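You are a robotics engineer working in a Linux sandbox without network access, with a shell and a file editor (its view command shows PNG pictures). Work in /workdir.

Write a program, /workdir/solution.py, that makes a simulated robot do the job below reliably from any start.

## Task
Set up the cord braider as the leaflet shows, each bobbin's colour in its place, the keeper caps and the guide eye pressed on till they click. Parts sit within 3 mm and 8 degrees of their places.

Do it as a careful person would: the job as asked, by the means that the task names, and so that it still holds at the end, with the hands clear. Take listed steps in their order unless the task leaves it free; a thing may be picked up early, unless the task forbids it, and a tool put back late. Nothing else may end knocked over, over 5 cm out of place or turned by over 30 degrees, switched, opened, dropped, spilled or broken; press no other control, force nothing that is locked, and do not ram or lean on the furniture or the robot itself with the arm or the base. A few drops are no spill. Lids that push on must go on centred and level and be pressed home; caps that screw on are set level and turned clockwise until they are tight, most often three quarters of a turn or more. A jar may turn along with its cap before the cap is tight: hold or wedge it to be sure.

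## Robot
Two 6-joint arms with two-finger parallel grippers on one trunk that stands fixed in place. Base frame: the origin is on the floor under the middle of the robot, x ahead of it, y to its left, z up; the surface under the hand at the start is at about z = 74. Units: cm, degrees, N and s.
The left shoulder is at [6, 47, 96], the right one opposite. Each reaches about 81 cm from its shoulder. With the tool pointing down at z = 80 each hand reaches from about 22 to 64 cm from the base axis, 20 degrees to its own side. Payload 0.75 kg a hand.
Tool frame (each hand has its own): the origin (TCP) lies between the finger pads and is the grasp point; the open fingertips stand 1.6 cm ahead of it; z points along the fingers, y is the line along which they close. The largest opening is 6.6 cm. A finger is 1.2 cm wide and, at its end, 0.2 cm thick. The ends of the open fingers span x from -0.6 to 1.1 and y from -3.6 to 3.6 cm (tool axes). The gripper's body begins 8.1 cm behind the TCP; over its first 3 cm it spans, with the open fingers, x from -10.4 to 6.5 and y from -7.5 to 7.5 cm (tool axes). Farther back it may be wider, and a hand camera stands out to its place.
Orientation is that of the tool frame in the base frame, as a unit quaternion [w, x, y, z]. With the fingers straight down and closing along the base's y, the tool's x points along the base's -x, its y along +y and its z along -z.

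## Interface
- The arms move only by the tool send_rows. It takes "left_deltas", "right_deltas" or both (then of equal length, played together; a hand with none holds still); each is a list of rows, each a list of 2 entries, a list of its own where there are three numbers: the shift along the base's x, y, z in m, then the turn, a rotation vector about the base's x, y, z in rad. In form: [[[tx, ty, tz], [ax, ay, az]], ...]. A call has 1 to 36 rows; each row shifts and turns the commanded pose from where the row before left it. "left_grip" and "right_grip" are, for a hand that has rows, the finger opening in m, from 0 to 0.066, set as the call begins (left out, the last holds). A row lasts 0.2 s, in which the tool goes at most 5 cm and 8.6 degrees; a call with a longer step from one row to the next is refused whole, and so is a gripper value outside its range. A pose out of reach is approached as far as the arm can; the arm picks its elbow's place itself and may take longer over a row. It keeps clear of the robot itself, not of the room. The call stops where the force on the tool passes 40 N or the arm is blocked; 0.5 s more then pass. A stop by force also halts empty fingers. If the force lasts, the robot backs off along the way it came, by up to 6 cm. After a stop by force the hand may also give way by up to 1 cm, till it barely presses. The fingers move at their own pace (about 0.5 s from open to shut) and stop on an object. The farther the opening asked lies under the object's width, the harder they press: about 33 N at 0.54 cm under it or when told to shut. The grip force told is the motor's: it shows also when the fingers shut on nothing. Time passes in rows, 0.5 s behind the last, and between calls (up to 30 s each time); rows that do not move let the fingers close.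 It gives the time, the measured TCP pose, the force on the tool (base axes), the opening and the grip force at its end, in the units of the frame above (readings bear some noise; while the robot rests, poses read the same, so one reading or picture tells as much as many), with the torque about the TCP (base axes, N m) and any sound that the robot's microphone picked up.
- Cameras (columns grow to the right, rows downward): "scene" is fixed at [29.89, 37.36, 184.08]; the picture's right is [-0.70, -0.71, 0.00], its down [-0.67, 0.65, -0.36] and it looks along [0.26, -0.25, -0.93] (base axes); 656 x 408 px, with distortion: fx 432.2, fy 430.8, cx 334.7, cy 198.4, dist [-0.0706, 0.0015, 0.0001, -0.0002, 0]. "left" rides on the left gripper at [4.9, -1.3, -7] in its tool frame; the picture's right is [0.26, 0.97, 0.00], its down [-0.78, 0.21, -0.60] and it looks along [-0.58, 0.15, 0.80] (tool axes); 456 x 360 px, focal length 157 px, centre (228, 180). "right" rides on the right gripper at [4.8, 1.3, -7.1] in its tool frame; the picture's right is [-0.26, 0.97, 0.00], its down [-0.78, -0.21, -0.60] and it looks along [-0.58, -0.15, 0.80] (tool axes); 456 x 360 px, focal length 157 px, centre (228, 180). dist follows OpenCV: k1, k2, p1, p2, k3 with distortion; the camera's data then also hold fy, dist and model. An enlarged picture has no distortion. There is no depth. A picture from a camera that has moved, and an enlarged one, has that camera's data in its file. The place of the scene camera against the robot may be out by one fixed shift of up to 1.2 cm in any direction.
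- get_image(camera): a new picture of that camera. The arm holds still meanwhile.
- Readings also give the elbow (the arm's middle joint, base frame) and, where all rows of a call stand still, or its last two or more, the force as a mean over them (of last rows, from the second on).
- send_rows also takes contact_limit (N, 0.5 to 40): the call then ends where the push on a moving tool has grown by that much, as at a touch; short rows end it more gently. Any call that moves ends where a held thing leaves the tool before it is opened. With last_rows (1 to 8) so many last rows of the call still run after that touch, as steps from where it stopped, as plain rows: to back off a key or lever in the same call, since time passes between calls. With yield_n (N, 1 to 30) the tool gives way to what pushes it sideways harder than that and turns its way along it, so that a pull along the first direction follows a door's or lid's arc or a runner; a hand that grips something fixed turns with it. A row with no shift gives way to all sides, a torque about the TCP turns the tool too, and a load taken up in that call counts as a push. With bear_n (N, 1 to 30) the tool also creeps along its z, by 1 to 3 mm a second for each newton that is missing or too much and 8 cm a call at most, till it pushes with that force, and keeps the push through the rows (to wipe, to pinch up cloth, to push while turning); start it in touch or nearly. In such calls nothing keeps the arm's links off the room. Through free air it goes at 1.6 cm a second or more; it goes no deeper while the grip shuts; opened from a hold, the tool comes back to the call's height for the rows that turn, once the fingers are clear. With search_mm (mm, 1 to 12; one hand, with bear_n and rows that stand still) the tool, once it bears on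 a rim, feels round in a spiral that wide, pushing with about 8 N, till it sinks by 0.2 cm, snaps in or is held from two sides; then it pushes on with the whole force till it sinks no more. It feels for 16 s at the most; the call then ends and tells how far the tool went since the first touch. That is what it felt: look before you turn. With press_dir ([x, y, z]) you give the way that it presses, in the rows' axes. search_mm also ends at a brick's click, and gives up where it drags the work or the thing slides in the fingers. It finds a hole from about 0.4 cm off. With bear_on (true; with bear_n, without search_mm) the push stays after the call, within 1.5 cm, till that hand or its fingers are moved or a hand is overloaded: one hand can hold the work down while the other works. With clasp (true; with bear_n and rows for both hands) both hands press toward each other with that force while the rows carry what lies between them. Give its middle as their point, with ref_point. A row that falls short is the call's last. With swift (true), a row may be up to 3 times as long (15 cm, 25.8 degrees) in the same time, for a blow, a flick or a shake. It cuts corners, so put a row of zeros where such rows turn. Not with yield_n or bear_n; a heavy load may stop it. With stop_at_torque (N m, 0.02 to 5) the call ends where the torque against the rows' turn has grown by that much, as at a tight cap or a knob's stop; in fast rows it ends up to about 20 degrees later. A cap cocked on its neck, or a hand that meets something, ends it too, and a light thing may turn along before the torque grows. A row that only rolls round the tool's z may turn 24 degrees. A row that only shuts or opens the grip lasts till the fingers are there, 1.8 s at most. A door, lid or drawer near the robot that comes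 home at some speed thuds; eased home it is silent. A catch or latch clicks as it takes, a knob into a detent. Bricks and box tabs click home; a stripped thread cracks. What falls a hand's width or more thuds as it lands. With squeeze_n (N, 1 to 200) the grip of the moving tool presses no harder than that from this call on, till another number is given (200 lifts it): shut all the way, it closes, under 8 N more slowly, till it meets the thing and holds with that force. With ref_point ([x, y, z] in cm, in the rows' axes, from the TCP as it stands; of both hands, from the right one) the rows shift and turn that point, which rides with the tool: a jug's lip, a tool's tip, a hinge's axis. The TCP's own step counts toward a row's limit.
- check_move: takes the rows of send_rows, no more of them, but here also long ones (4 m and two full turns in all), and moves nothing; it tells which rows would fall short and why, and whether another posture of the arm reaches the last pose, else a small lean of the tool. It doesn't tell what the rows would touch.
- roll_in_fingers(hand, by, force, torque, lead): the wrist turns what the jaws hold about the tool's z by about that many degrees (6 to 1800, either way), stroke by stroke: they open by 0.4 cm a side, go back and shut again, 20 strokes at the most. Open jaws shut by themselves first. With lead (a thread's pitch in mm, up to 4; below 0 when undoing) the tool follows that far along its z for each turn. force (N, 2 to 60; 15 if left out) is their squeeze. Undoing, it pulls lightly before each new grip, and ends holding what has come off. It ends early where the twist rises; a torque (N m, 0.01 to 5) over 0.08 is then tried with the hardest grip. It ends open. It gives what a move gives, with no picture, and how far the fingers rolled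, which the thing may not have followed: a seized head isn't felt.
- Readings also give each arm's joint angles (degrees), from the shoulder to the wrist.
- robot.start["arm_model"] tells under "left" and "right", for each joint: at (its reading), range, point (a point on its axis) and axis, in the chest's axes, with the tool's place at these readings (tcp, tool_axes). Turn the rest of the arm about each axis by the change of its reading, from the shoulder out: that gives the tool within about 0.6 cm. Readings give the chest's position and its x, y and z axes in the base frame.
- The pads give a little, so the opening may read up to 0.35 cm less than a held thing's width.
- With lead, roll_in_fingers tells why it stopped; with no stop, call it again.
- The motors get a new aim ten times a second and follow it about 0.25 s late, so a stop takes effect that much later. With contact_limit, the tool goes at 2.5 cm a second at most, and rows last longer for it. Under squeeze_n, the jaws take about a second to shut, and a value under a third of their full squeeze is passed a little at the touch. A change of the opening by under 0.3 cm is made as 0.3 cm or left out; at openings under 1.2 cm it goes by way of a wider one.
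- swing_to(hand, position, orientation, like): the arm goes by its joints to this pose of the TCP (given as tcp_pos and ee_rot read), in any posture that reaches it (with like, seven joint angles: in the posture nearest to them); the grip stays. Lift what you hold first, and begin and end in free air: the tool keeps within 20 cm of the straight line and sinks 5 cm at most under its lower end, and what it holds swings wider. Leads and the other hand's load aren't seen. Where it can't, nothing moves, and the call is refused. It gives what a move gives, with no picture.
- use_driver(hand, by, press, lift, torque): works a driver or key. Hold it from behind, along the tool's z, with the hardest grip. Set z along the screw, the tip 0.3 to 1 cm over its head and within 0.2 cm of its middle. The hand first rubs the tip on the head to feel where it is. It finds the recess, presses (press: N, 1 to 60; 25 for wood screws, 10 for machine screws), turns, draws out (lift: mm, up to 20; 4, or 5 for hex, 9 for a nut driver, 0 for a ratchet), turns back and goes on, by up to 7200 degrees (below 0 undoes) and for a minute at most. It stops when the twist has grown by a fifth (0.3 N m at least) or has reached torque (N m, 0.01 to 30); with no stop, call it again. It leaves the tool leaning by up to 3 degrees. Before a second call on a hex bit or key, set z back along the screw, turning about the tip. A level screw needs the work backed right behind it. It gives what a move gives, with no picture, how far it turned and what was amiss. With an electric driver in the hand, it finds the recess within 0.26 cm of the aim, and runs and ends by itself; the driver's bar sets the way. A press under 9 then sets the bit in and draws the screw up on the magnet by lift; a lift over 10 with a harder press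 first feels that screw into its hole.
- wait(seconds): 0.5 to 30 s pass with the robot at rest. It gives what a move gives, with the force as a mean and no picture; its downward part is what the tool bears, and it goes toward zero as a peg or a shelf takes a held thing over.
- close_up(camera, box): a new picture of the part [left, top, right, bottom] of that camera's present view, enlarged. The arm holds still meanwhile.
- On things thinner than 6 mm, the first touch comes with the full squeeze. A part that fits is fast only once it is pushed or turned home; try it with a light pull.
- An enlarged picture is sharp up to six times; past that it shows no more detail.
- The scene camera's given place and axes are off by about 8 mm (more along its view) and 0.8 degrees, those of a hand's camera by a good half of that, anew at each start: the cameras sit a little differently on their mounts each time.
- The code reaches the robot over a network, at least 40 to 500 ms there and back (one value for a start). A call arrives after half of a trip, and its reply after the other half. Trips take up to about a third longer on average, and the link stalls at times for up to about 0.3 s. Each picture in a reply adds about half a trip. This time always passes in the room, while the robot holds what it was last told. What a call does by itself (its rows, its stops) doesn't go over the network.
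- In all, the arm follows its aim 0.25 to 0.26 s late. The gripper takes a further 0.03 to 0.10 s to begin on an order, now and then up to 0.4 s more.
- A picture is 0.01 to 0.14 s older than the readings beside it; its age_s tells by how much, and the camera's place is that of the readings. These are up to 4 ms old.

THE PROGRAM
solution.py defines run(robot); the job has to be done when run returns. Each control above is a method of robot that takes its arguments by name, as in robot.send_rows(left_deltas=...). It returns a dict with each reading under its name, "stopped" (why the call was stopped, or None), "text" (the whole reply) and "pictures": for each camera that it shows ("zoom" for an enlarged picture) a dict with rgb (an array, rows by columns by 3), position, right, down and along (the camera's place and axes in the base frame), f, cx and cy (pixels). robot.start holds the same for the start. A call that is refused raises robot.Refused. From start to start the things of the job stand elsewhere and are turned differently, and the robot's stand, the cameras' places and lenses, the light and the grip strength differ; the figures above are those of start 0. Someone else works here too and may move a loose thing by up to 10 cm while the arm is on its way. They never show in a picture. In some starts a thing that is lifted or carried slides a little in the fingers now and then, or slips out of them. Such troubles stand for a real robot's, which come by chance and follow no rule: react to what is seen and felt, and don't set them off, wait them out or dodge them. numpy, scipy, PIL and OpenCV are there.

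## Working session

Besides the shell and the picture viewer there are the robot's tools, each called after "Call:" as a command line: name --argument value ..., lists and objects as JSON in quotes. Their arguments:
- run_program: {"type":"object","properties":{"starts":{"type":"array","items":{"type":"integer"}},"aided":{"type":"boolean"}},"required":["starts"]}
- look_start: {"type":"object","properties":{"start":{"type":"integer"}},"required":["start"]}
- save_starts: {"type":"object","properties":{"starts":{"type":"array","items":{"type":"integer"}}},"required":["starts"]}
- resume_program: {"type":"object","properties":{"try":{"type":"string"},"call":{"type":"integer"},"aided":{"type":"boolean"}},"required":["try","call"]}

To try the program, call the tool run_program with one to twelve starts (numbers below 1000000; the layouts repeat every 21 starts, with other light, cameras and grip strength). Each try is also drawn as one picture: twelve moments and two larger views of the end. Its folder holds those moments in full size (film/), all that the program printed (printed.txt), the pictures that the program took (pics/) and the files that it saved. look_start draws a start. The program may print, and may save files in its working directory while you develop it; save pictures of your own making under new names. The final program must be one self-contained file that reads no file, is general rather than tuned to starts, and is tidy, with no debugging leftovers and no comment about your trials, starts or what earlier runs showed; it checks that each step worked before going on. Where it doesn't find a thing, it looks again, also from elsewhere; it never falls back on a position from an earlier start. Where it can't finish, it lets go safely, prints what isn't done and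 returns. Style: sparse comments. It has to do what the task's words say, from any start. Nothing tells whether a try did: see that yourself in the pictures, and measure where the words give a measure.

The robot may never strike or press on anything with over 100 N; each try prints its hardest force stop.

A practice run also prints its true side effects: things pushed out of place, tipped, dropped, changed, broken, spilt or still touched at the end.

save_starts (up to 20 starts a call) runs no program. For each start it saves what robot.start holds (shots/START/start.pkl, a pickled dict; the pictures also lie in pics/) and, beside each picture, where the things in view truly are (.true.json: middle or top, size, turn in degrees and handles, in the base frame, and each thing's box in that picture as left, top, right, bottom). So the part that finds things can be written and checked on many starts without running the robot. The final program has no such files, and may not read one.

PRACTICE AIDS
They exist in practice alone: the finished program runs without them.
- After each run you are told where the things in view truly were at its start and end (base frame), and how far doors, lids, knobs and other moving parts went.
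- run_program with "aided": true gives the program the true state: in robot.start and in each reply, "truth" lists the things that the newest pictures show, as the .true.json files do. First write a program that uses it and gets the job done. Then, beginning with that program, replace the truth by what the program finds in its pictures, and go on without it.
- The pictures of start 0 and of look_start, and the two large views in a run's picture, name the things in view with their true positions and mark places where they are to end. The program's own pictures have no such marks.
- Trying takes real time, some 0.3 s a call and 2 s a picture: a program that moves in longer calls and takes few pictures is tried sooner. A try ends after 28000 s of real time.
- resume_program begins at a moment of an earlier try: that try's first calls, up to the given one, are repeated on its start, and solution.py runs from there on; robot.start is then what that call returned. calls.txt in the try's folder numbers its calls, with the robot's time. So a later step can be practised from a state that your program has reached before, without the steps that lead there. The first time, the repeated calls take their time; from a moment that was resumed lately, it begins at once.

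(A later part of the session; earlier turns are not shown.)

```bash
cd /workdir; cat src/g_find.py src/h_plan.py
```

```text
# ---------------------------------------------------------------- finding things

def level_grid(x0, x1, y0, y1, z, step):
    x, y = np.meshgrid(np.arange(x0, x1, step), np.arange(y0, y1, step), indexing="ij")
    return np.stack([x, y, np.full_like(x, z)], -1)


def placed(things):
    return [(t.shape, t.T) for t in things]


def occluders(view, thing, things):
    line = np.linspace(view.T[:3, 3], thing.T[:3, 3], 60)
    size = norm(thing.box() - thing.T[:3, 3]).max()
    return placed(t for t in things if t is not thing and t.distance(line).min() < size + 1)


def likeness(view, thing, things):
    """The shares of the thing's visible spots that have its own tints and the table's, and the share that is visible."""
    seen = view.tints(view.project(thing.spots()[None]))[0]
    weights = thing.kind.weights * view.shows(thing.spots(), occluders(view, thing, things)) * (seen > 0)
    total = max(weights.sum(), 1e-6)
    return weights @ (seen & thing.kind.paints > 0) / total, weights @ (seen == BROWN) / total, total


def overflow(view, thing, things):
    """The share of a rim round the thing's picture that has the thing's tints with nothing else to explain them."""
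    width = int(0.3 * view.scale(thing.T)) + 1
    rim = view.cover(placed([thing]), 2 * width) > view.cover(placed([thing] + things), width)
    if not rim.any():
        return 0.0
    return np.mean(view.tints(np.argwhere(rim)[None, ::3, ::-1]) & np.bitwise_or.reduce(thing.kind.paints) > 0)


def seeds(view, tint, things, cell=0.2):
    """Yields the pixels at the hearts of patches of the tint that none of the things explains, the widest first."""
    u = view.project(level_grid(19, 82, -70, 70, TABLE, cell))
    mask = (view.tints(u) & tint > 0).astype(np.uint8)
    if tint & GREY:
        mask[sample(view.cover(placed(things[:1]), 4), u) > 0] = 0
    mask = cv2.morphologyEx(mask, cv2.MORPH_CLOSE, cv2.getStructuringElement(cv2.MORPH_ELLIPSE, (5, 5)))
    rank = 1 - 0.4 * sample(view.cover(placed(things[:1]), 4), u).astype(np.float32)
    for _ in range(12):
        mask[sample(view.cover(placed(things[1:]), 3), u) > 0] = 0
        width = cv2.distanceTransform(np.pad(mask, 1), cv2.DIST_L2, 5)[1:-1, 1:-1] * cell
        width *= (width > 0.55) * (width < (8 if tint == WOOD else 3.6)) * (width >= cv2.dilate(width, np.ones((7, 7))))
        heart = np.unravel_index(np.argmax(width * rank), mask.shape)
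        if width[heart] * rank[heart] == 0:
            return
        cv2.circle(rank, (int(heart[1]), int(heart[0])), int((1.5 * width[heart] + 1) / cell), 0, -1)
        yield u[heart]


def supports(view, u, things):
    """The heights of the table and of the flat tops on which something that shows at pixel u may lie."""
    levels = {TABLE}
    for thing in things:
        for centre, half, _ in [] if thing.loose else thing.shape.bodies:
            top = apply(thing.T, centre + half[2] * EZ)[2]
            if half[:2].min() > 2 and abs(thing.distance(view.on_level(u, top + 0.9) - 0.9 * EZ)) < 0.3:
                levels.add(top)
    return levels


def candidates(view, kind, tint, u, rest):
    """For each heading, how well the kind's tints can agree with the picture near pixel u, and in which pose."""
    yaws = [0] if kind.turned and abs(rest[2, 2]) > 0.99 else np.arange(0, 2 * np.pi, min(1.2 / kind.size, 0.3))
    for T in [turn(yaw * EZ) @ rest for yaw in yaws]:
        spots = apply(T, kind.spots)
        anchors = spots[kind.paints & tint > 0]
        anchors = np.vstack([anchors[::2], (anchors[1::2] + anchors.mean(0)) / 2, anchors.mean(0)])
        shifts = view.on_level(u, anchors[:, 2:]) - anchors
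        seen = view.tints(view.project(spots + shifts[:, None]))
        score = np.where(seen & kind.paints, 1, 0.35 * (seen != BROWN)) @ kind.weights
        yield score.max(), pose(shifts[score.argmax()]) @ T


def evidence(view, thing, fit, things):
    """How strongly the view speaks for the thing at the fitted pose; above 1 it is believed."""
    thing.T = fit.T
    own, _, visible = likeness(view, thing, things)
    spill = overflow(view, thing, things)
    apart = min(t.distance(thing.spots()).min() for t in things) > -0.35 or thing.sunk
    LOGS.append((thing.kind.name, fit.T, fit.share, fit.count, own, visible, apart, spill))  #D
    plausible = apart and visible > 0.5 and own > 0.5 and spill < 0.3
    return (fit.share - 0.5) * np.sqrt(fit.count) * (own - spill) * (1.25 if thing.upright() else 1) if plausible else 0


def identify(view, kind, tint, u, things):
    """The pose in which a thing of the kind best explains what shows round pixel u, if any does."""
    levels = supports(view, u, things) if kind.loose else [TABLE]
    groups = [sorted(candidates(view, kind, tint, u, raised(rest, level)), key=lambda c: -c[0])[:14]
              for rest in kind.rests for level in levels]
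    least, found = max(0.5, max(group[0][0] for group in groups) - 0.2), [(0.9, None)]
    for guesses in filter(None, ([T for score, T in group if score > least] for group in groups)):
        thing = part(kind, guesses[0])
        reach = int((1.2 + 0.05 * kind.size) * view.scale(thing.T))
        near = view.crop(np.vstack([part(kind, T).box() for T in guesses]), 2 * reach + 12)
        sigma, others = spread([1, 1, 0.1, 1, 1, 8]), occluders(view, thing, things)
        fit = locate(kind.shape, guesses, near, sigma, reach, others, min(len(guesses) + 1, 4))
        found.append((evidence(near, thing, fit, things), fit.T))
    return max(found, key=lambda f: f[0])[1]


def missing(things):
    return [kind for kind, count in COUNTS.items() if sum(t.kind is kind for t in things) < count]


def find_missing(view, things, places=()):
    """Adds what the view shows of the missing things, at the given places or anywhere. things[0] is the base."""
    for place in places:
        if place.kind in missing(things):
            thing, reach = copy.copy(place), int(0.4 * view.scale(place.T)) + 3
            near = view.crop(place.box(), 2 * reach + 12)
            fit = locate(place.shape, place.T, near, spread([0.2, 0.2, 0.4, 1, 1, 1]), reach, occluders(view, place, things))
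            if fit.share > 0.65 and evidence(near, thing, fit, things) > 1.5:
                things.append(copy.copy(place))
    for kind, tint, pieces in SOUGHT:
        hearts = seeds(view, tint, things)
        while set(pieces) <= set(missing(things)) and (u := next(hearts, None)) is not None:
            T = identify(view, kind, tint, u, things)
            if T is not None:
                things += [part(piece, T, sunk) for piece, sunk in pieces.items()]


def find_leaflet(view, base):
    """The leaflet, by the line on which the large white sheet behind the base meets the table."""
    cells = level_grid(base[0, 3] + 11, 92, -60, 70, TABLE, 0.4)
    white = (view.tints(view.project(cells)) & (WHITE | GREY) > 0).astype(np.uint8)
    count, labels, stats, _ = cv2.connectedComponentsWithStats(cv2.morphologyEx(white, cv2.MORPH_OPEN, np.ones((3, 3))))
    if count < 2:
        return []
    sheet = labels == 1 + stats[1:, cv2.CC_STAT_AREA].argmax()
    front = cells[sheet.argmax(0), np.arange(sheet.shape[1])][sheet.any(0)]
    lines = [(turn(a * DEG * EZ), front @ rot(a * DEG * EZ)) for a in np.arange(-20, 21, 0.5)]
    T, edge = max(((T, X[np.abs(X[:, 0] - x) < 0.5]) for T, X in lines for x in X[::8, 0]), key=lambda line: len(line[1]))
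    return [Thing(LEAFLET, T @ pose((edge.min(0) + edge.max(0)) / 2, rot(25 * DEG * EY)))] if len(edge) > 50 else []


def base_guess(view, step=0.25):
    """The pose of the base at which its four dark rings show best."""
    X = level_grid(20, 80, -50, 50, DECK, step)
    tone = sample(view.tone.mean(-1), view.project(X))
    dark = np.clip(cv2.GaussianBlur(tone, (0, 0), 2.5) - tone, 0, 0.12)
    r = norm(np.mgrid[-16:17, -16:17].T) * step
    ring = np.exp(-((r - 3.15) / 0.25) ** 2) - 0.5 * np.exp(-((r - 3.15) / 0.5) ** 2)
    rings = cv2.filter2D(dark, -1, ring.astype(np.float32))
    found = []
    for a in np.arange(-45, 45, 3) * DEG:
        spokes = np.round([rot((a + k * np.pi / 2) * EZ)[:2, 0] * 4.4 / step for k in range(4)]).astype(int)
        score = sum(np.roll(rings, tuple(s), (0, 1)) for s in spokes)
        found.append((score.max(), a, X.reshape(-1, 3)[score.argmax()]))
    _, a, at = max(found, key=lambda f: f[0])
    return pose(at, rot(a * EZ))


# ---------------------------------------------------------------- grasps, ways and routes

def clearance(X, slack, things, limit=3.0):
    """How near each set of points X[i], each point with its own slack, comes to the table or to a thing."""
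    best = np.minimum((X[..., 2] + slack).min(1) - TABLE, limit)
    boxes = [t.box() for t in things]
    i, j = np.nonzero(X[..., 2] + slack < max(b[:, 2].max() for b in boxes) + limit)
    X, slack = X[i, j], slack[j]
    columns = X.T.copy()
    for thing, box in zip(things, boxes):
        lo, hi = box.min(0) - limit, box.max(0) + limit
        near = np.flatnonzero((columns[1] > lo[1]) & (columns[1] < hi[1]) & (columns[2] < hi[2] - slack))
        near = near[(columns[0, near] > lo[0]) & (columns[0, near] < hi[0])]
        np.minimum.at(best, i[near], thing.distance(X[near]) + slack[near])
    return best


def room(arm, q, gap, things, loaded=False):
    """The clearance of the hand and forearm at each set of joint angles; the fingertips need less of it."""
    if len(q) > 400:
        return np.concatenate([room(arm, some, gap, things, loaded) for some in np.array_split(q, 2)])
    T, points = arm.tool(q), hand_points(gap)
    slack = np.interp(points[:, 2], [-7, 0], [0, 0.9])
    if loaded:
        points = np.vstack([points, apply(arm.hold, arm.held.kind.points)])
        slack = np.r_[slack, np.full(len(arm.held.kind.points), 0.3)]
    wrist, bend = T[:, :3, 3] - HAND * T[:, :3, 2], elbow(*arm.chain(q))
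    forearm = np.linspace(wrist, bend, 8, axis=1)
    return clearance(np.concatenate([apply(T, points), forearm], 1), np.r_[slack, [-3.0] * 8], things)


def posture_cost(q):
    _, lift, bend, twist, wrist, roll = (q / DEG).T
    over = np.stack([lift - 64, 45 - bend, 37 - bend, 28 - wrist, np.abs(twist) - 35, np.abs(roll) - 45], 1)
    return np.square(np.maximum(over, 0) / [2, 10, 1.8, 12, 60, 100]).sum(1)


def handling_costs(arm, T, thing, things):
    """The cost of taking or leaving the thing, as it lies, with the tool at each of the poses T."""
    kind, cost = thing.kind, np.full(len(T), np.inf)
    high, cant = raised(T, thing.sunk + 2.5), T[:, 2, 1] * kind.turned
    k = np.flatnonzero(arm.reaches(T) & arm.reaches(high) & (np.abs(cant) < 0.36))
    k = k[apply(T[k], BODY_POINTS[::7])[..., 2].min(1) > TABLE]
    if len(k):
        q, above = arm.joints(T[k]), arm.joints(high[k])
        clear = np.minimum(room(arm, q, kind.opening, things + [thing]), room(arm, above, kind.opening, things))
        lean = angle(T[k, :3, 2], -EZ) / DEG / (14 if thing.snaps() else 22 if thing.sunk else 30)
        cost[k] = (posture_cost(q) + lean ** 2 + (cant[k] / (0.05 if thing.snaps() else 0.15)) ** 2
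                   + 12 * np.maximum(1.2 - clear, 0) ** 2 + 0.3 * (3 - clear) + np.where(clear < 0, np.inf, 0))
    return cost


def best_move(here, there):
    """The cost of the best move between places with these tables of costs by arm, turn and grasp, and its index."""
    total = here + there.min(1, keepdims=True)
    return total.min() + 5, np.unravel_index(total.argmin(), total.shape)


def best_route(tables, ends):
    """The cheapest series of moves (arm, turn, grasp, place) from the first place to one of the ends, and its cost."""
    moves = [[best_move(here, there) for there in tables] for here in tables]
    costs, before = dijkstra(np.array([[m[0] for m in row] for row in moves]), indices=0, return_predecessors=True)
    place = min(ends, key=lambda end: costs[end])
    cost, route = costs[place], []
    while before[place] >= 0:
        route.insert(0, (*moves[before[place]][place][1], place))
        place = before[place]
    return cost, route


def within_reach(arm, T):
    """Joint angles for the tool poses, each drawn toward the shoulder as far as is needed."""
    d = T[..., :3, 3] - HAND * T[..., :3, 2] - arm.chain()[0]
    excess = np.maximum(norm(d[..., :2]) - np.sqrt(np.maximum(59.5 ** 2 - d[..., 2] ** 2, 0)), 0)
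    return np.clip(arm.joints(pose(-unit(d * [1, 1, 0]) * excess[..., None]) @ T), JOINT_LOW, JOINT_HIGH)


def free_way(arm, goal, things):
    """Corner points, in joint angles, of a short and high way to the goal: a lazily checked road map."""
    ends, loaded, rng = np.array([arm.aim, goal]), arm.held is not None, np.random.default_rng(0)
    tools, at_ends = arm.tool(ends), room(arm, ends, arm.gap, things, loaded)
    hang = apply(arm.hold, arm.held.kind.points)[:, 2].max() if loaded else 1.6

    def lack(q):
        away = norm(arm.tool(q)[:, None, :3, 3] - tools[:, :3, 3])
        return np.minimum((at_ends - 0.25 + 0.1 * away).min(1), 2.5) - room(arm, q, arm.gap, things, loaded)

    poses, lacks = [raised(T, h) for T in tools for h in (3, 6, 10, 14, 19, 25)], {}
    for extra, allowed in ((0, 0), (40, 0), (60, 0.3), (0, 0.9)):
        poses += [nudged(raised(tools[i % 2], rng.uniform(3, 26)), rng.normal(0, [5, 7, 1, 0.2, 0.2, 0.4]))
                  for i in range(extra)]
        nodes = np.vstack([ends, np.nan_to_num(within_reach(arm, np.array(poses)))])
        tips, usable = arm.tool(nodes)[:, :3, 3], lack(nodes) <= allowed
        low = np.maximum(89 + hang - tips[:, 2], 0)
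        steps = np.abs(nodes - nodes[:, None]) @ [45, 45, 35, 15, 15, 8]
        cost = (3 + 0.3 * steps + norm((tips - tips[:, None])[..., :2]) * (1 + 0.25 * (low + low[:, None])))
        cost *= usable & usable[:, None]
        while (before := dijkstra(cost, indices=1, return_predecessors=True)[1])[0] >= 0:
            way = [0]
            while way[-1] != 1:
                way.append(before[way[-1]])
            for i, j in zip(way, way[1:]):
                if (i, j) not in lacks:
                    lacks[i, j] = lacks[j, i] = lack(np.linspace(nodes[i], nodes[j], int(steps[i, j] / 1.5) + 2)).max()
                if lacks[i, j] > allowed:
                    cost[i, j] = cost[j, i] = 0
                    break
            else:
                return nodes[way[1:]]
    raise Trouble("no free way for the %s hand" % arm.name)
```

```bash
cd /workdir; cat src/i_cell.py src/j_skill.py
```

```text
# ---------------------------------------------------------------- moving about and looking

class Workcell:
    """The arms, the cameras and what they have found.

    The world's frame is the one in which the fixed camera sees the deck level and at its known height.
    """

    def __init__(self, robot):
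        self.link = Link(robot)
        self.arms = [Arm(self.link, "left"), Arm(self.link, "right")]
        self.lens = View(robot.start["pictures"]["scene"])
        self.base, self.things = None, []

    def other(self, arm):
        return self.arms[arm is self.arms[0]]

    def stand(self):
        return Thing(STAND, pose(np.mean([arm.x[SHOULDER] for arm in self.arms], 0)))

    def around(self, arm):
        """What the arm has to keep clear of."""
        other = self.other(arm)
        T, bend = other.tool(), elbow(*other.chain())
        forearm = pose(bend, swing(EZ, T[:3, 3] - HAND * T[:3, 2] - bend))
        load = [Thing(other.held.shape, T @ other.hold)] if other.held else []
        return self.things + [self.stand(), Thing(HAND_SHAPE, T), Thing(FOREARM, forearm)] + load

    def travel(self, arm, goal, settle=True):
        """Takes the arm to these joint angles by a free way."""
        if not np.isfinite(goal).all():
            raise Trouble("a pose is out of the %s arm's reach" % arm.name)
        path = [arm.aim]
        for corner in free_way(arm, goal, self.around(arm)):
            path += arm.ramp(corner, start=path[-1]) + [corner]
        (arm.settle if settle else arm.send)(path[1:])

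    def park(self, *arms):
        for arm in arms:
            T = pose((25, 62 * arm.side, 105), hand_axes(0.6 * arm.side, 0))
            if norm(offset(T, arm.tool())[:3]) > 4:
                self.travel(arm, arm.joints(T), settle=False)

    def vantages(self, arm, target, distances, floor=TABLE):
        """Joint angles at which the hand's camera has the target just beyond the fingertips, at one of the distances."""
        azimuth, lean, far = np.reshape(np.meshgrid(np.arange(0, 360, 10), np.arange(-10, 60, 6), distances), (3, -1))
        R, M = hand_axes(azimuth * DEG, lean * DEG), arm.mount()
        T = pose(target - (R @ unit(M[:3, 2] - 0.25 * M[:3, 1])) * far[:, None] - R @ M[:3, 3], R)
        q = arm.joints(T[arm.reaches(T) & (T[:, 2, 3] > floor)])
        q = q[posture_cost(q) < 2.5]
        return q[room(arm, q, OPEN, self.around(arm)) > 2.5] if len(q) else q

    def find_base(self):
        guess = base_guess(self.link.view("scene", self.lens))
        view = self.link.view("scene", self.lens, apply(guess, [(x, y, 0) for x in (-9, 9) for y in (-18, 11)]), 1.5)
        sigma = spread([1.5, 1.5, 1.2, 1, 1, 5])
        fit = refine(BASE, locate(BASE, guess, view, sigma, 20).T, [view], sigma, 4, prior=guess)
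        if fit.share < 0.5:
            raise Trouble("the base does not show")
        eye = self.lens.T[:3, 3]
        level = pose(eye, swing(fit.T[:3, 2], EZ)) @ pose(-eye)
        level[2, 3] += DECK - (level @ fit.T)[2, 3]
        self.lens.T = level @ self.lens.T
        self.base = Thing(BASE, level @ fit.T)
        self.things = [self.base]

    def survey(self, places=()):
        """Looks for the missing things with the fixed camera, and returns its picture."""
        view = self.link.mosaic("scene", self.lens, level_grid(18, 80, -66, 62, TABLE, 3).reshape(-1, 3))
        if not any(t.shape is LEAFLET for t in self.things):
            self.things += find_leaflet(view, self.base.T)
        find_missing(view, self.things, places)
        shown(view, self.things)  #D
        return view

    def inspect(self, points, places=()):
        """Looks for the missing things with a hand's camera from where it sees the most of the points."""
        middle, options = points.mean(0), []
        near = placed(t for t in self.things if t.distance(middle) < 20)
        for arm in self.arms:
            q = self.vantages(arm, middle, (22, 27, 33, 42), 91)
            for one in q[::len(q) // 40 + 1]:
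                lens = arm.lens(one)
                ray = middle - lens.T[:3, 3]
                options.append((lens.shows(points, near).mean() - norm(ray) / 100 - 0.3 * unit(ray)[2], arm, one))
        if not options:
            return None
        _, arm, q = max(options, key=lambda option: option[0])
        self.travel(arm, q)
        view = self.link.mosaic(arm.name, arm.lens(), np.vstack([points + d for d in box_corners([-4] * 3, [4] * 3)]))
        find_missing(view, self.things, places)
        shown(view, self.things)  #D
        self.park(arm)
        return view

    def confirm(self, thing):
        """Takes a second look, from a hand, at a part that seems not to stand upright."""
        self.things.remove(thing)
        count = len(self.things)
        self.inspect(thing.spots())
        if not any(t.kind is thing.kind for t in self.things[count:]):
            self.things.append(thing)

    def search(self, view, places):
        """Looks from the hands wherever the view does not show bare table, till nothing is missing."""
        cells = level_grid(21, 77, -65, 61, TABLE + 0.6, 1.5).reshape(-1, 3)
        cells = cells[np.min([norm(cells - arm.shoulder) for arm in self.arms], 0) < 79]
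        for leaflet in (t for t in self.things if t.shape is LEAFLET):
            cells = cells[leaflet.distance(cells + 1.5 * EZ * np.arange(20)[:, None, None]).min(0) > 1]
        tints = view.tints(view.project(cells[None]))[0]
        hidden = ~view.shows(cells, placed(self.things))
        paints = np.bitwise_or.reduce([0] + [paint for kind in missing(self.things) for paint in kind.paints])
        weights = np.where(hidden, 1.0, 3 * (tints & paints > 0) + 0.05)
        for _ in range(7):
            weights *= np.min([t.distance(cells) for t in self.things], 0) > 0.6
            if not missing(self.things) or not weights.any():
                return
            middle = cells[np.argmax([weights @ (norm(cells - cell) < 7) * (w > 0) for cell, w in zip(cells, weights)])]
            near = (norm(cells - middle) < 12) & (weights > 0)
            view = self.inspect(cells[near & (weights >= weights[near].mean() / 2)], places)
            weights[near] *= 0.5 * ~view.shows(cells[near], placed(self.things)) if view else 0

    def moved(self):
        """The things that the fixed camera no longer sees where they were."""
        view, gone = self.link.view("scene", self.lens), []
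        for thing in (t for t in self.things if t.kind):
            _, bare, visible = likeness(view, thing, self.things)
            if bare * visible > 0.5:
                zoom = self.link.view("scene", self.lens, thing.box(), 2)
                fit = locate(thing.shape, thing.T, zoom, spread([0.6, 0.6, 0.2, 1, 1, 3]), int(zoom.scale(thing.T)))
                note("  moved?", thing.kind.name, thing.T[:3, 3], bare, visible, fit.share)  #D
                gone += [thing] * (fit.share < 0.55)
        return gone

    def sight_fingers(self, arm):
        """Corrects the camera's place on the hand from a picture of the fingers."""
        T, shape = arm.tool(), copy.copy(fingers(arm.gap))
        view = arm.view(apply(T, [(x, y, z) for x, z in ((0, 1.6), (1, -1)) for y in (-3.6, 3.6)]), 0.5)
        view.blockers, shape.hulls = [], []
        guesses = [pose(d * view.T[:3, 2]) @ T for d in np.arange(-7, 8) * 0.15]
        fit = locate(shape, guesses, view, spread([0.4] * 3 + [0.3] * 3, T), 35)
        note(" fingers %.2f" % fit.share)  #D
        if fit.share > 0.7:
            H = np.zeros((6, 21))
            H[:, MOUNT] = arm.sensitivity(fit.T[:3, 3])[:, MOUNT]
            arm.learn(H, fit, T)
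        return fit.share > 0.7

    def sight_base(self, arm, view=None):
        """Corrects the arm's calibration from a picture of the base."""
        B, H = self.base.T, arm.sensitivity(self.base.T[:3, 3])
        doubt = H @ arm.P @ H.T
        error = np.sqrt(np.diag(doubt)[:3].max())
        view = view or arm.view(apply(B, [(x, y, 0) for x in (-9, 9) for y in (-17, 11)]), 1 + error)
        reach = int(np.clip(3 * error * view.scale(B), 9, 70))
        fit = locate(BASE, B, view, 2 * doubt + 100 * FIT_FLOOR, reach, occluders(view, self.base, self.things))
        note(" base %.2f %d" % (fit.share, fit.count), offset(fit.T, B) / SCALE)  #D
        good = fit.share > 0.55 and fit.count > 60
        if good:
            arm.learn(arm.sensitivity(fit.T[:3, 3]), fit, B)
        return good

    def calibrate(self, arm):
        used, seen, fingers_seen = [], 0, False
        for distances in ((34, 38), (26, 30, 34), (22, 26, 30), (22, 26, 30), (30, 38), (30, 38)):
            q = self.vantages(arm, self.base.T[:3, 3], distances, 92 if seen else 96)
            if len(q) and not (seen >= 3 and fingers_seen):
                novelty = np.min([norm((q - u) * [2, 2, 2, 1, 1, 0.5]) for u in used], 0) if used else 0
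                used.append(q[np.argmax(novelty - 0.3 * posture_cost(q))])
                self.travel(arm, used[-1])
                fingers_seen = fingers_seen or self.sight_fingers(arm)
                seen += self.sight_base(arm)
        if not seen:
            raise Trouble("the %s hand's camera does not find the base" % arm.name)
        self.park(arm)

    def sight(self, arm, thing, T, doubt):
        """Where the hand's camera finds the thing, within doubt of the pose T; None if it does not."""
        view = arm.view(apply(T, thing.shape.bounds()), doubt + 0.5)
        ahead = unit((T[:3, 3] - view.T[:3, 3]) * [1, 1, 0])
        guesses = [pose(d * ahead) @ T for d in np.arange(-int(doubt), int(doubt) + 1)]
        sigma = spread([doubt, doubt, 0.4, 1, 1, 5] if thing.upright() else [doubt, doubt, 0.4, 3, 3, 6])
        shift = pose(T[:3, 3] - thing.T[:3, 3])
        others = [(shape, shift @ P) for shape, P in occluders(view, thing, self.things)]
        fit = locate(thing.shape, guesses, view, sigma, int(max(doubt * view.scale(T), 10)), others)
        own = likeness(view, part(thing.kind, fit.T), [t for t in self.things if t is not thing])[0]
        note(" sight #%d %.2f %d own %.2f" % (len(DEBUG), fit.share, fit.count, own), offset(fit.T, T) / SCALE)  #D
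        DEBUG.append((view, [(thing.shape, fit.T)]))  #D
        return fit.T if fit.share > 0.5 and own > 0.4 else None

    def sight_held(self, arm, observer=None):
        """Finds how the part sits in the fingers, with the observer's help if there is one."""
        shape, T = arm.held.shape, arm.tool()
        views = [arm.view(apply(T @ arm.hold, shape.bounds()), 0.8)]
        views[0].blockers.pop()
        sigma = spread([0.3, 0.1, 0.3, 2, 5, 2], T)
        fit = locate(shape, T @ arm.hold, views[0], sigma, 16)
        if fit.share < 0.6:
            guesses = [T @ turn(a * DEG * EY) @ arm.hold for a in range(-30, 31, 6)]
            fit = max(fit, locate(shape, guesses, views[0], 4 * sigma, 45, tries=6), key=lambda f: f.share)
        if observer:
            views.append(observer.view(np.vstack([apply(fit.T, shape.bounds()), self.base.box()])))
            self.sight_base(observer, views[1])
            views[1].T = observer.lens().T
            views[1].blockers.append((fingers(arm.gap), inv(views[1].T) @ T))
            others = occluders(views[1], Thing(shape, fit.T), self.things)
            fit = refine(shape, fit.T, views, sigma + spread([0.2] * 3 + [0] * 3), 12, others)
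        note(" held #%d %.2f %d" % (len(DEBUG), fit.share, fit.count), offset(inv(T) @ fit.T, arm.hold) / SCALE, "gap", arm.gap)  #D
        DEBUG.extend((v, [(shape, fit.T)]) for v in views)  #D
        if fit.share > 0.5:
            arm.hold = inv(T) @ fit.T
        return fit.share > 0.5

    def observe(self, observer, place):
        """Brings the free hand to where its camera sees the legs of the arch from the side."""
        target = place.T[:3, 3] + 6 * EZ
        q = self.vantages(observer, target, (20, 24, 28, 33, 38, 45))
        if len(q) == 0:
            return None
        ray = target - (observer.tool(q) @ observer.mount())[:, :3, 3]
        cost = posture_cost(q) + norm(ray) / 8 + 3 * np.abs(unit(ray) @ place.T[:3, 0]) + 8 * (unit(ray)[:, 2] + 0.45) ** 2
        self.travel(observer, q[cost.argmin()])
        return observer


# ---------------------------------------------------------------- taking, fitting and pressing

STIFFNESS = np.array([160, 190, 600, 15, 75, 10]) * 100.0
SECOND_TRIES = 0.15 * np.array([(0, 0, 0), (0, 0, 0), (0, 0, 0), (1, 0, 0), (-1, 0, 0), (0, 1, 0), (0, -1, 0)])


def aligned(place, hold, near):
    """The tool pose, near the given one, that puts a part held like this at the place."""
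    if not place.kind.turned:
        return max(place.T @ place.kind.turns @ inv(hold), key=lambda T: np.trace(T[:3, :3].T @ near[:3, :3]))
    R = swing(near[:3, :3] @ hold[:3, 2], place.T[:3, 2]) @ near[:3, :3]
    return pose(place.T[:3, 3] - R @ hold[:3, 3], R)


def misfit(T, place):
    """How far a part at T is beside and above the place, and by how many degrees it is turned from it."""
    turned = angle(T[:3, 2], place.T[:3, 2])
    if not place.kind.turned:
        turned = min(norm(rotvec(inv(T) @ P)) for P in place.T @ place.kind.turns)
    return norm((T - place.T)[:2, 3]), (T - place.T)[2, 3], turned / DEG


def started(thing, place):
    """Whether the part already sits on or in its place, though maybe not home."""
    beside, above, turned = misfit(thing.T, place)
    return thing.kind is place.kind and beside < 0.5 and turned < 7 and above < place.sunk - 0.2


class Handler(Workcell):
    """Moves one part at a time."""

    def __init__(self, robot):
        super().__init__(robot)
        self.attempt, self.failures = None, []

    def costs(self, arm, T, place, things):
        """The handling costs of the tool poses, raised near those at which something went wrong before."""
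        cost = handling_costs(arm, T, place, [t for t in things if t is not place] + [self.stand()])
        for P in (P for who, P in self.failures if who is arm):
            cost += 6 * (norm((T - P)[:, :3, 3]) < 3) * ((T[:, :3, :3] * P[:3, :3]).sum((1, 2)) > 2.85)
        return cost

    def take(self, arm, thing, grasp, width):
        """Closes the fingers on the part; grasp is the tool's pose in the part's frame."""
        self.park(self.other(arm))
        arm.grip(thing.kind.opening)
        seen = thing.T
        self.attempt = arm, seen @ grasp
        self.travel(arm, within_reach(arm, raised(seen @ grasp, 6)))
        for doubt, height, within in ((2.2, 2.5, 0.5), (0.6, 0.8, 0.3), (0.4, 0, 0.14)):
            if height > 2 and (gone := self.moved()):
                self.things, self.attempt = [t for t in self.things if t not in gone], None
                raise Trouble("the %s has been moved" % gone[0].kind.name)
            seen = self.sight(arm, thing, seen, doubt)
            if seen is None:
                self.things.remove(thing)
                raise Trouble("the %s is not where it was" % thing.kind.name)
            arm.go(raised(seen @ grasp, height), within)
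        note(" at grasp", offset(arm.tool(), seen @ grasp) / SCALE)  #D
        hold = inv(arm.tool()) @ seen
        hold[1, 3] = inv(grasp)[1, 3]
        self.things.remove(thing)
        arm.grip(0)
        note(" gap", arm.gap, width)  #D
        if not -0.55 < arm.gap - width < 0.3:
            arm.grip(thing.kind.opening)
            raise Trouble("the fingers did not close on the %s" % thing.kind.name)
        arm.held, arm.hold = thing, hold

    def lift(self, arm):
        arm.creep(raised(arm.tool(), arm.held.sunk + 2.5))
        if not self.sight_held(arm) and not self.sight_held(arm):
            raise Trouble("the %s does not show in the fingers" % arm.held.kind.name)

    def line_up(self, arm, place, goal, observer):
        """Hovers over the place till the pictures agree, and returns the tool pose at which the part is home."""
        for _ in range(3):
            if place.sunk:
                self.sight_base(arm)
            aim = copy.copy(place)
            if place.kind is EYE and place.sunk:
                arch = next(t for t in self.things if t.kind is ARCH)
                seen = self.sight(arm, arch, arch.T, 0.5)
                if seen is None:
                    raise Trouble("the arch does not show")
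                aim.T = seen @ pose(EYE_SEAT)
            self.sight_held(arm, observer)
            goal = aligned(aim, arm.hold, goal)
            miss = offset(raised(goal, place.sunk + 2), arm.tool())
            arm.settle(arm.line(raised(goal, place.sunk + 2)))
            if norm(miss[:2]) < 0.5 and norm(miss[3:]) < 2 * DEG:
                break
        return goal

    def enter(self, arm, goal, depth):
        """Eases the part down; whether it has gone in, or has stopped on the rim."""
        for height in (1.4, 0.9, 0.5, 0.3, 0.3):
            arm.creep(raised(goal, depth + height))
            state("creep", arm, goal)  #D
            if height < 0.6 and norm(offset(arm.tool(), goal)[:2]) < 0.12:
                break
        arm.creep(raised(goal, max(depth - 0.9, -0.3)), 0.5)
        state("enter", arm, goal)  #D
        return not depth or offset(arm.tool(), goal)[2] < depth - 0.3

    def press(self, arm, goal):
        """Pushes straight down, harder and harder, till there is a click."""
        clicks, start, J, trim = self.link.clicks, arm.aim.copy(), jacobian(arm.q), 0
        for force in np.arange(3, 64, 3):
            trim = trim + 0.5 * np.linalg.solve(J, offset(goal, arm.tool()) * [1, 1, 0, 1, 1, 1])
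            arm.send([start - force * J[2] / STIFFNESS + trim] * 3)
            state("press %d" % force, arm, goal)  #D
            if self.link.clicks > clicks or arm.force[2] > 33:
                break
        arm.send(arm.ramp(start, 1.0))

    def bring(self, arm, place):
        """Carries the held part to the place and starts it in; returns the tool pose at which it is home."""
        T = place.T @ place.kind.turns @ inv(arm.hold)
        cost = self.costs(arm, T, place, self.things)
        if not np.isfinite(cost.min()):
            raise Trouble("the %s cannot be brought to its place as it is held" % place.kind.name)
        goal = T[cost.argmin()]
        self.attempt = arm, goal
        self.travel(arm, arm.joints(raised(goal, place.sunk + 2.3)))
        observer = self.observe(self.other(arm), place) if place.kind is ARCH else None
        for shift in SECOND_TRIES:
            goal = pose(shift) @ self.line_up(arm, place, goal, observer)
            if self.enter(arm, goal, place.sunk):
                return goal
            arm.settle(arm.line(raised(goal, place.sunk + 2)))
        raise Trouble("the %s does not go in" % place.kind.name)

    def leave(self, arm, place, goal):
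        """Pushes the part home and lets go; whether it then sits as it should."""
        thing, snaps, clicks = arm.held, place.snaps(), self.link.clicks
        arm.follow(raised(goal, -0.5))
        state("home", arm, goal)  #D
        if snaps and self.link.clicks == clicks or offset(arm.tool(), goal)[2] > 0.3 and place.sunk:
            self.press(arm, goal)
        arm.follow(raised(goal, 0.2))
        state("relaxed", arm, goal)  #D
        thing.T, thing.sunk, arm.held = place.T, place.sunk, None
        self.things.append(thing)
        arm.grip(thing.kind.opening)
        arm.settle(arm.line(raised(arm.tool(), min(place.sunk + 2.5, 4))))
        if place.sunk:
            self.sight_base(arm)
        seen = self.sight(arm, thing, place.T, 0.6)
        if snaps and self.link.clicks > clicks:
            return True
        if seen is None:
            self.things.remove(thing)
            raise Trouble("the %s is not where it was put" % thing.kind.name)
        beside, above, turned = misfit(seen, place)
        if place.sunk and beside < 0.4 and above < 0.3 and turned < 6:
            return not snaps
        thing.T = seen
        return not place.sunk
```

```bash
cd /workdir; cat src/k_job.py ex/xcommon.py
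```

```text
# ---------------------------------------------------------------- the job

FAIR, MOST_TROUBLES, MOST_MOVES = 30, 24, 70


def leaflet_steps(B):
    """The places of the parts on the base at B, step by step."""
    return [[part(CARRIER, B @ pose((*hole, -1.6)), 1.6) for hole in HOLES],
            [part(BOBBINS[colour], B @ pose((*hole, 1.6)), 6.3) for hole, colour in zip(HOLES, ("blue", "red", "red", "gold"))],
            [part(CAP, B @ pose((*hole, 6.8)), 1.1) for hole in HOLES],
            [part(ARCH, B @ pose((0, 0, 0.1), rot(-np.pi / 2 * EZ)), 3.0)],
            [part(EYE, B @ pose((0, 0, 0.1)) @ pose(EYE_SEAT), 0.8)],
            [part(CRANK, B @ pose((0, -16.4, -0.5), rot(np.pi * EZ)), 2.05)]]


class Job(Handler):
    def __init__(self, robot):
        super().__init__(robot)
        self.steps, self.fitted = [], {}

    def open_steps(self):
        return list(filter(None, ([goal for goal in step if goal not in self.fitted] for step in self.steps)))

    def parts_for(self, goals):
        return [t for t in self.things if t not in self.fitted.values() and any(t.kind is g.kind for g in goals)]

    def table(self, place, things):
        """The cost of handling the part at this place, by arm, turn and grasp."""
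        kind = place.kind
        T = (place.T @ kind.turns[:, None] @ kind.grasps).reshape(-1, 4, 4)
        return np.reshape([self.costs(arm, T, place, things) for arm in self.arms], (2, len(kind.turns), -1)) + kind.cost

    def spare_places(self, thing):
        """Where the part can wait for a new grasp."""
        kind, things = thing.kind, [t for t in self.things if t is not thing]
        places = [goal for goal in self.steps[0] if kind is CARRIER and goal not in self.fitted]
        if kind is CRANK and len(self.open_steps()) == 1:
            places += [part(CRANK, g.T @ turn(k * np.pi / 2 * EZ), g.sunk) for g in self.steps[-1] for k in (1, 2, 3)]
        rests = kind.rests[:1] if kind.turned and kind is not CARRIER else []
        if kind.turned and not thing.upright():
            rests += [turn(a * DEG * EZ) @ T for T in kind.rests if abs(T[2, 2]) < 0.3 for a in range(0, 360, 60)]
        X = level_grid(26, 46, -30, 31, TABLE, 1.5).reshape(-1, 3)
        clear = np.min([t.distance(X + 0.8 * EZ) for t in things], 0)
        far = np.max([norm((X - arm.shoulder)[:, :2]) for arm in self.arms], 0)
        cost = np.maximum(far, 57) - 3 * np.minimum(clear, 8) + np.where(clear < 3.5, np.inf, 0)
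        for _ in range(3 if len(rests) < 2 else 2):
            if np.isfinite(cost.min()):
                spot = X[cost.argmin()]
                places += [part(kind, pose(spot - apply(T, kind.spots).mean(0) * [1, 1, 0]) @ T) for T in rests]
                cost[norm(X - spot) < 7] = np.inf
        return places

    def route(self, thing, goal=None, without=None):
        """The cost and the moves that bring the part to the goal, or else out of the way."""
        things = [t for t in self.things if t is not thing and t is not without]

        def table(place):
            taken = any(t.loose and t not in self.fitted.values() and t.distance(place.spots()).min() < 0 for t in things)
            return self.table(place, things) + (np.inf if taken else 0 if place.upright() else 3)

        places = [thing] + [goal] * bool(goal)
        tables = [self.table(thing, things)] + [table(place) for place in places[1:]]
        if not goal or best_move(*tables)[0] > 12 + tables[0].min() + tables[1].min():
            places += [place for place in self.spare_places(thing) if place is not goal]
            tables += [table(place) for place in places[len(tables):]]
        ends = [1] if goal else [i for i, p in enumerate(places) if not p.sunk and norm((p.T - thing.T)[:2, 3]) > 5]
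        cost, moves = best_route(tables, ends) if ends else (np.inf, [])
        return cost, thing, [(self.arms[arm], k, grasp, places[place]) for arm, k, grasp, place in moves]

    def rescue(self, steps):
        """A route out of the way for a part that would be walled in by the time its turn comes."""
        for i, goals in enumerate(steps):
            then = [t for t in self.things if t not in self.parts_for(sum(steps[:i], []))] + sum(steps[:i + 1], [])
            for thing in self.parts_for(goals):
                if not thing.sunk and self.base.distance(thing.T[:3, 3]) < 16 and (later := self.table(thing, then).min()) > 16:
                    if self.table(thing, self.things).min() < later - 6 and (route := self.route(thing))[0] < 10 + later:
                        return route
        return None

    def next_route(self, goals):
        """The route for the part that would be hardest to fit later, or for one that stands in its way."""
        parts = self.parts_for(goals)
        if not parts:
            raise Trouble("the %s is not to be found" % goals[0].kind.name)
        rest = [t for t in self.things if t not in parts]

        def direct(extra):
            here, there = ([self.table(p, rest + extra) for p in places] for places in (parts, goals))
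            return np.array([[0 if started(t, g) else min(best_move(a, b)[0], 60) if t.kind is g.kind else 1000
                              for t, a in zip(parts, here)] for g, b in zip(goals, there)])

        now, later = direct([]), direct(goals)
        pairs = sorted(zip(*linear_sum_assignment(now)), key=lambda pair: -later[pair] - now[pair])
        pairs = [pair for pair in dict.fromkeys(pairs + list(np.ndindex(now.shape))) if now[pair] < 1000]
        routes = []
        for i, j in pairs:
            routes.append(self.route(parts[j], goals[i]))
            if routes[-1][0] < FAIR:
                return routes[-1]
        best = min(routes, key=lambda route: route[0])
        for (i, j), blocker in itertools.product(pairs[:len(goals)], self.parts_for(sum(self.open_steps(), []))):
            if blocker is not parts[j] and min(blocker.distance(p.T[:3, 3]) for p in (parts[j], goals[i])) < 14:
                if self.route(parts[j], goals[i], blocker)[0] < min(best[0] - 12, 2 * FAIR):
                    if (aside := self.route(blocker))[0] < best[0]:
                        return aside
        if not np.isfinite(best[0]):
            raise Trouble("no hand can bring the %s to its place" % goals[0].kind.name)
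        return best

    def move(self, thing, moves):
        for arm, k, grasp, place in moves:
            kind = thing.kind
            note(arm.name, kind.name, thing.T[:3, 3], "->", place.T[:3, 3], "lean %.0f" % (angle((thing.T @ kind.turns[k] @ kind.grasps[grasp])[:3, 2], -EZ) / DEG), "t", self.link.time)  #D
            self.take(arm, thing, kind.turns[k] @ kind.grasps[grasp], kind.width[grasp])
            if started(thing, place):
                goal = aligned(place, arm.hold, arm.tool())
            else:
                self.lift(arm)
                goal = self.bring(arm, place)
            if not self.leave(arm, place, goal):
                raise Trouble("the %s is not home" % kind.name)
        if any(place in step for step in self.steps):
            self.fitted[place] = thing

    def back_off(self, arm):
        """Raises the hand out of whatever it is in or near."""
        height = 2.5 + (arm.held.kind.size / 2 if arm.held else 1.5)
        if room(arm, arm.q[None], arm.gap, self.things, bool(arm.held))[0] < 2:
            arm.settle(arm.ramp(within_reach(arm, raised(arm.tool(), min(height, 8))), 1.5))

    def set_down(self, arm):
        """Leaves the held part at a spare place, or else where it came from."""
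        origin = copy.copy(arm.held)
        for place in sorted(self.spare_places(origin) + [origin], key=lambda place: not place.upright()):
            if arm.held and all(not t.loose or t.distance(place.spots()).min() > 0 for t in self.things):
                try:
                    self.leave(arm, place, self.bring(arm, place))
                except Trouble as trouble:
                    self.regain(trouble)

    def regain(self, trouble):
        note("TROUBLE", trouble, "t", self.link.time)  #D
        self.failures += [self.attempt] * (self.attempt is not None)
        self.attempt = None
        for arm in self.arms:
            if isinstance(trouble, Lost) and arm.held:
                arm.held, opening = None, arm.held.kind.opening
                arm.grip(opening)
            self.back_off(arm)

    def clear_hands(self):
        for arm in self.arms:
            if arm.held:
                self.set_down(arm)
            if arm.held:
                raise Trouble("there is nowhere to leave the %s" % arm.held.kind.name)
        self.park(*self.arms)

    def take_stock(self):
        """Brings what is known of the things up to date."""
        self.clear_hands()
        if not self.steps:
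            self.find_base()
            self.survey()
            for arm in self.arms:
                self.calibrate(arm)
            self.steps, known = leaflet_steps(self.base.T), []
        else:
            gone = self.moved()
            known = self.things = [t for t in self.things if t not in gone or t in self.fitted.values()]
            known = list(known)
        if not known or missing(self.things):
            places = [goal for goal in sum(self.open_steps()[:1], [])]
            view = self.survey(places)
            for thing in [t for t in self.things if t.loose and t not in known and not t.upright()]:
                self.confirm(thing)
            self.search(view, places)

    def check(self):
        """Forgets the fitted parts whose colours the fixed camera does not see in their places."""
        self.park(*self.arms)
        view = self.link.view("scene", self.lens, np.vstack([t.box() for t in self.fitted.values()]), 1)
        for goal, thing in list(self.fitted.items()):
            own, _, visible = likeness(view, thing, self.things)
            note("check", thing.kind.name, "%.2f %.2f" % (own, visible))  #D
            if visible > 0.4 and own < 0.3:
                self.things.remove(self.fitted.pop(goal))
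        if self.open_steps():
            raise Trouble("the %s is no longer in its place" % self.open_steps()[0][0].kind.name)

    def assemble(self):
        for _ in range(MOST_MOVES):
            checkpoint(self)  #D
            if not (steps := self.open_steps()):
                return self.check()
            cost, thing, moves = self.rescue(steps) or self.next_route(steps[0])
            note("cost %.1f" % cost)  #D
            self.move(thing, moves)
        raise Trouble("the moves do not bring the job on")

    def finish(self):
        """Does the job, starting afresh after each trouble; returns the last trouble if it cannot be done."""
        trouble = None
        for _ in range(MOST_TROUBLES):
            try:
                if trouble:
                    self.regain(trouble)
                self.take_stock()
                return self.assemble()
            except Trouble as latest:
                trouble = latest
        return trouble


def run(robot):
    job = Job(robot)
    trouble = job.finish()
    if trouble:
        left = [goal.kind.name for step in job.open_steps() for goal in step] or ["everything"]
        print("Stopped: %s. Not done: %s." % (trouble, ", ".join(left)))
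    else:
        print("The braider is set up.")


# ---------------------------------------------------------------- development hooks
import pickle, os, traceback
np.set_printoptions(suppress=True, precision=2, linewidth=200)
DEBUG, RAW, LOGS, SHOWN, COUNT = [], [], [], [], [0]
Link.time = 0
def note(*a): print(*a, file=open("notes.txt", "a"))
def state(tag, arm, goal):
    d = offset(arm.tool(), goal)
    note("  ", tag, d[:3], "rot %.1f" % (norm(d[3:]) / DEG), "aim", offset(arm.tool(arm.aim), arm.tool())[:3], "F", arm.force, "gap", arm.gap)
def heard(reply):
    COUNT[0] += 1; Link.time = reply.get("time_s", Link.time)
    extra = [l for l in reply["text"].split("\n") if not l.startswith(("left_", "right_", "chest", "time")) and "allow a turn" not in l and "picture" not in l.lower() and l.strip()]
    if extra: note("  TEXT", str(extra)[:300])
    if len(DEBUG) > len(RAW): dump()
def overlay(view, items):
    im = np.clip(view.rgb[..., ::-1], 0, 255).astype(np.uint8).copy()
    for k, (shape, T) in enumerate(items):
        for u in view.outline(shape, T)[1]: im[int(round(u[1])), int(round(u[0]))] = [(0, 255, 0), (255, 0, 255), (255, 255, 0)][k % 3]
    return im
def shown(view, things):
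    n = len(SHOWN); SHOWN.append(0)
    cv2.imwrite('look%d.jpg' % n, overlay(view, placed(things)), [1, 85]); cv2.imwrite('rawlook%d.jpg' % n, view.rgb[..., ::-1].astype(np.uint8), [1, 97])
    pickle.dump((view.f, view.T, things[0].T), open('rawlook%d.pkl' % n, 'wb'))
    note("LOOK", n, "missing", [k.name for k in missing(things)], "tipped", [(t.kind.name, t.T[:3, 3], round(t.T[2, 2], 2)) for t in things if t.loose and not t.upright()], "t", Link.time)
def dump():
    for i in range(len(RAW), len(DEBUG)):
        view, items = DEBUG[i]; DEBUG[i] = None
        RAW.append((cv2.imencode('.jpg', np.clip(view.rgb[..., ::-1], 0, 255).astype(np.uint8), [1, 96])[1], view.f, view.centre, view.T, [T for _, T in items]))
        im = overlay(view, items); cv2.putText(im, str(i), (3, 14), 0, 0.5, (0, 255, 255), 1); cv2.imwrite('dbg%03d.jpg' % i, im, [1, 93])
def _named():
    kinds = {k: v for k, v in globals().items() if isinstance(v, Kind)} | {'B' + k: v for k, v in BOBBINS.items()}
    return kinds | {'S' + k: v.shape for k, v in kinds.items()} | {k: v for k, v in globals().items() if isinstance(v, Shape) or (isinstance(v, type) and v.__module__ == __name__)}
def checkpoint(job):
    names = {id(v): k for k, v in _named().items()}; names[id(job.link.robot)] = 'robot'
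    class P(pickle.Pickler):
        def persistent_id(self, o): return names.get(id(o))
    for l in [a.first_view for a in job.arms] + [job.lens]: l.rgb = l.tone = None
    with open('ck%d.pkl' % COUNT[0], 'wb') as f: P(f).dump(job)
    note('CK', COUNT[0])
def load(path, robot=None):
    names = _named() | {'robot': robot}
    class U(pickle.Unpickler):
        def persistent_load(self, k): return names[k]
    return U(open(path, 'rb')).load()
_run = run
def run(robot):
    try:
        if os.path.exists('/workdir/ex/resume.txt'):
            tr, n = open('/workdir/ex/resume.txt').read().split(); COUNT[0] = int(n)
            job = load('/workdir/runs/%s/ck%s.pkl' % (tr, n), robot); stock, first = job.take_stock, [1]
            def once():
                del job.take_stock
            job.take_stock = once
            print(job.finish())
        else: _run(robot)
    except Exception: note(traceback.format_exc()); raise
    finally:
        dump(); pickle.dump(RAW, open('raw.pkl', 'wb'))
        print(''.join(l for l in open('notes.txt') if l.startswith('TROUBLE'))[:900])
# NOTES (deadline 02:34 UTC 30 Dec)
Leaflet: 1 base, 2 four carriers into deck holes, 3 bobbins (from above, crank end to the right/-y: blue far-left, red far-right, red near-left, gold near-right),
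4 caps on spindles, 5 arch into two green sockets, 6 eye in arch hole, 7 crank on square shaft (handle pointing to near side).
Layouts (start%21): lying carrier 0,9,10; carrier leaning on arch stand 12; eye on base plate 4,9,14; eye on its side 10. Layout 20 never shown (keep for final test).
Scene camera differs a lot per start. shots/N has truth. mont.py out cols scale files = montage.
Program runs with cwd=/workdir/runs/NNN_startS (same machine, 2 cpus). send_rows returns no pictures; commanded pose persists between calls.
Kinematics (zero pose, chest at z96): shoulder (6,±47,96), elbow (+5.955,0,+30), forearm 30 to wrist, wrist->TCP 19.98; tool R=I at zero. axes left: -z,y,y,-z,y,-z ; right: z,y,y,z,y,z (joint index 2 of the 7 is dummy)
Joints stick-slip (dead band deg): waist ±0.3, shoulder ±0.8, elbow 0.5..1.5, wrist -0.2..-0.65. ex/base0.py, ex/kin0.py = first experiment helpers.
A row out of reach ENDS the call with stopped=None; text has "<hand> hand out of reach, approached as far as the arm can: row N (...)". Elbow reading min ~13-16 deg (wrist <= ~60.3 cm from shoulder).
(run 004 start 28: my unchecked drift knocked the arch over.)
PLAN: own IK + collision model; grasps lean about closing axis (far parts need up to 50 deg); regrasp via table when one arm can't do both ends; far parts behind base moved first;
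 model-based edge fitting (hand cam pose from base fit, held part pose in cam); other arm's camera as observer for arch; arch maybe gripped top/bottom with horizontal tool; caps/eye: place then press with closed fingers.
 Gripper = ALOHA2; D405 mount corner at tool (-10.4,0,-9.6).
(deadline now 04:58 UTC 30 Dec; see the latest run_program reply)
Code lives in src/*.py (concatenated in name order -> solution.py); ex/dev.py = offline helpers (exec it; draw, grid, tune). 
Base model (origin deck top centre, x far, y left): rings at ±4.4 (r 2.97/3.32), holes (±4.4,±4.4), deck ±8.2 x ±11 x1.8 thick, sockets y=±9 (2.2 sq, top 3.13), shaft y=-16.4 (1.0 sq, top 1.55)
```

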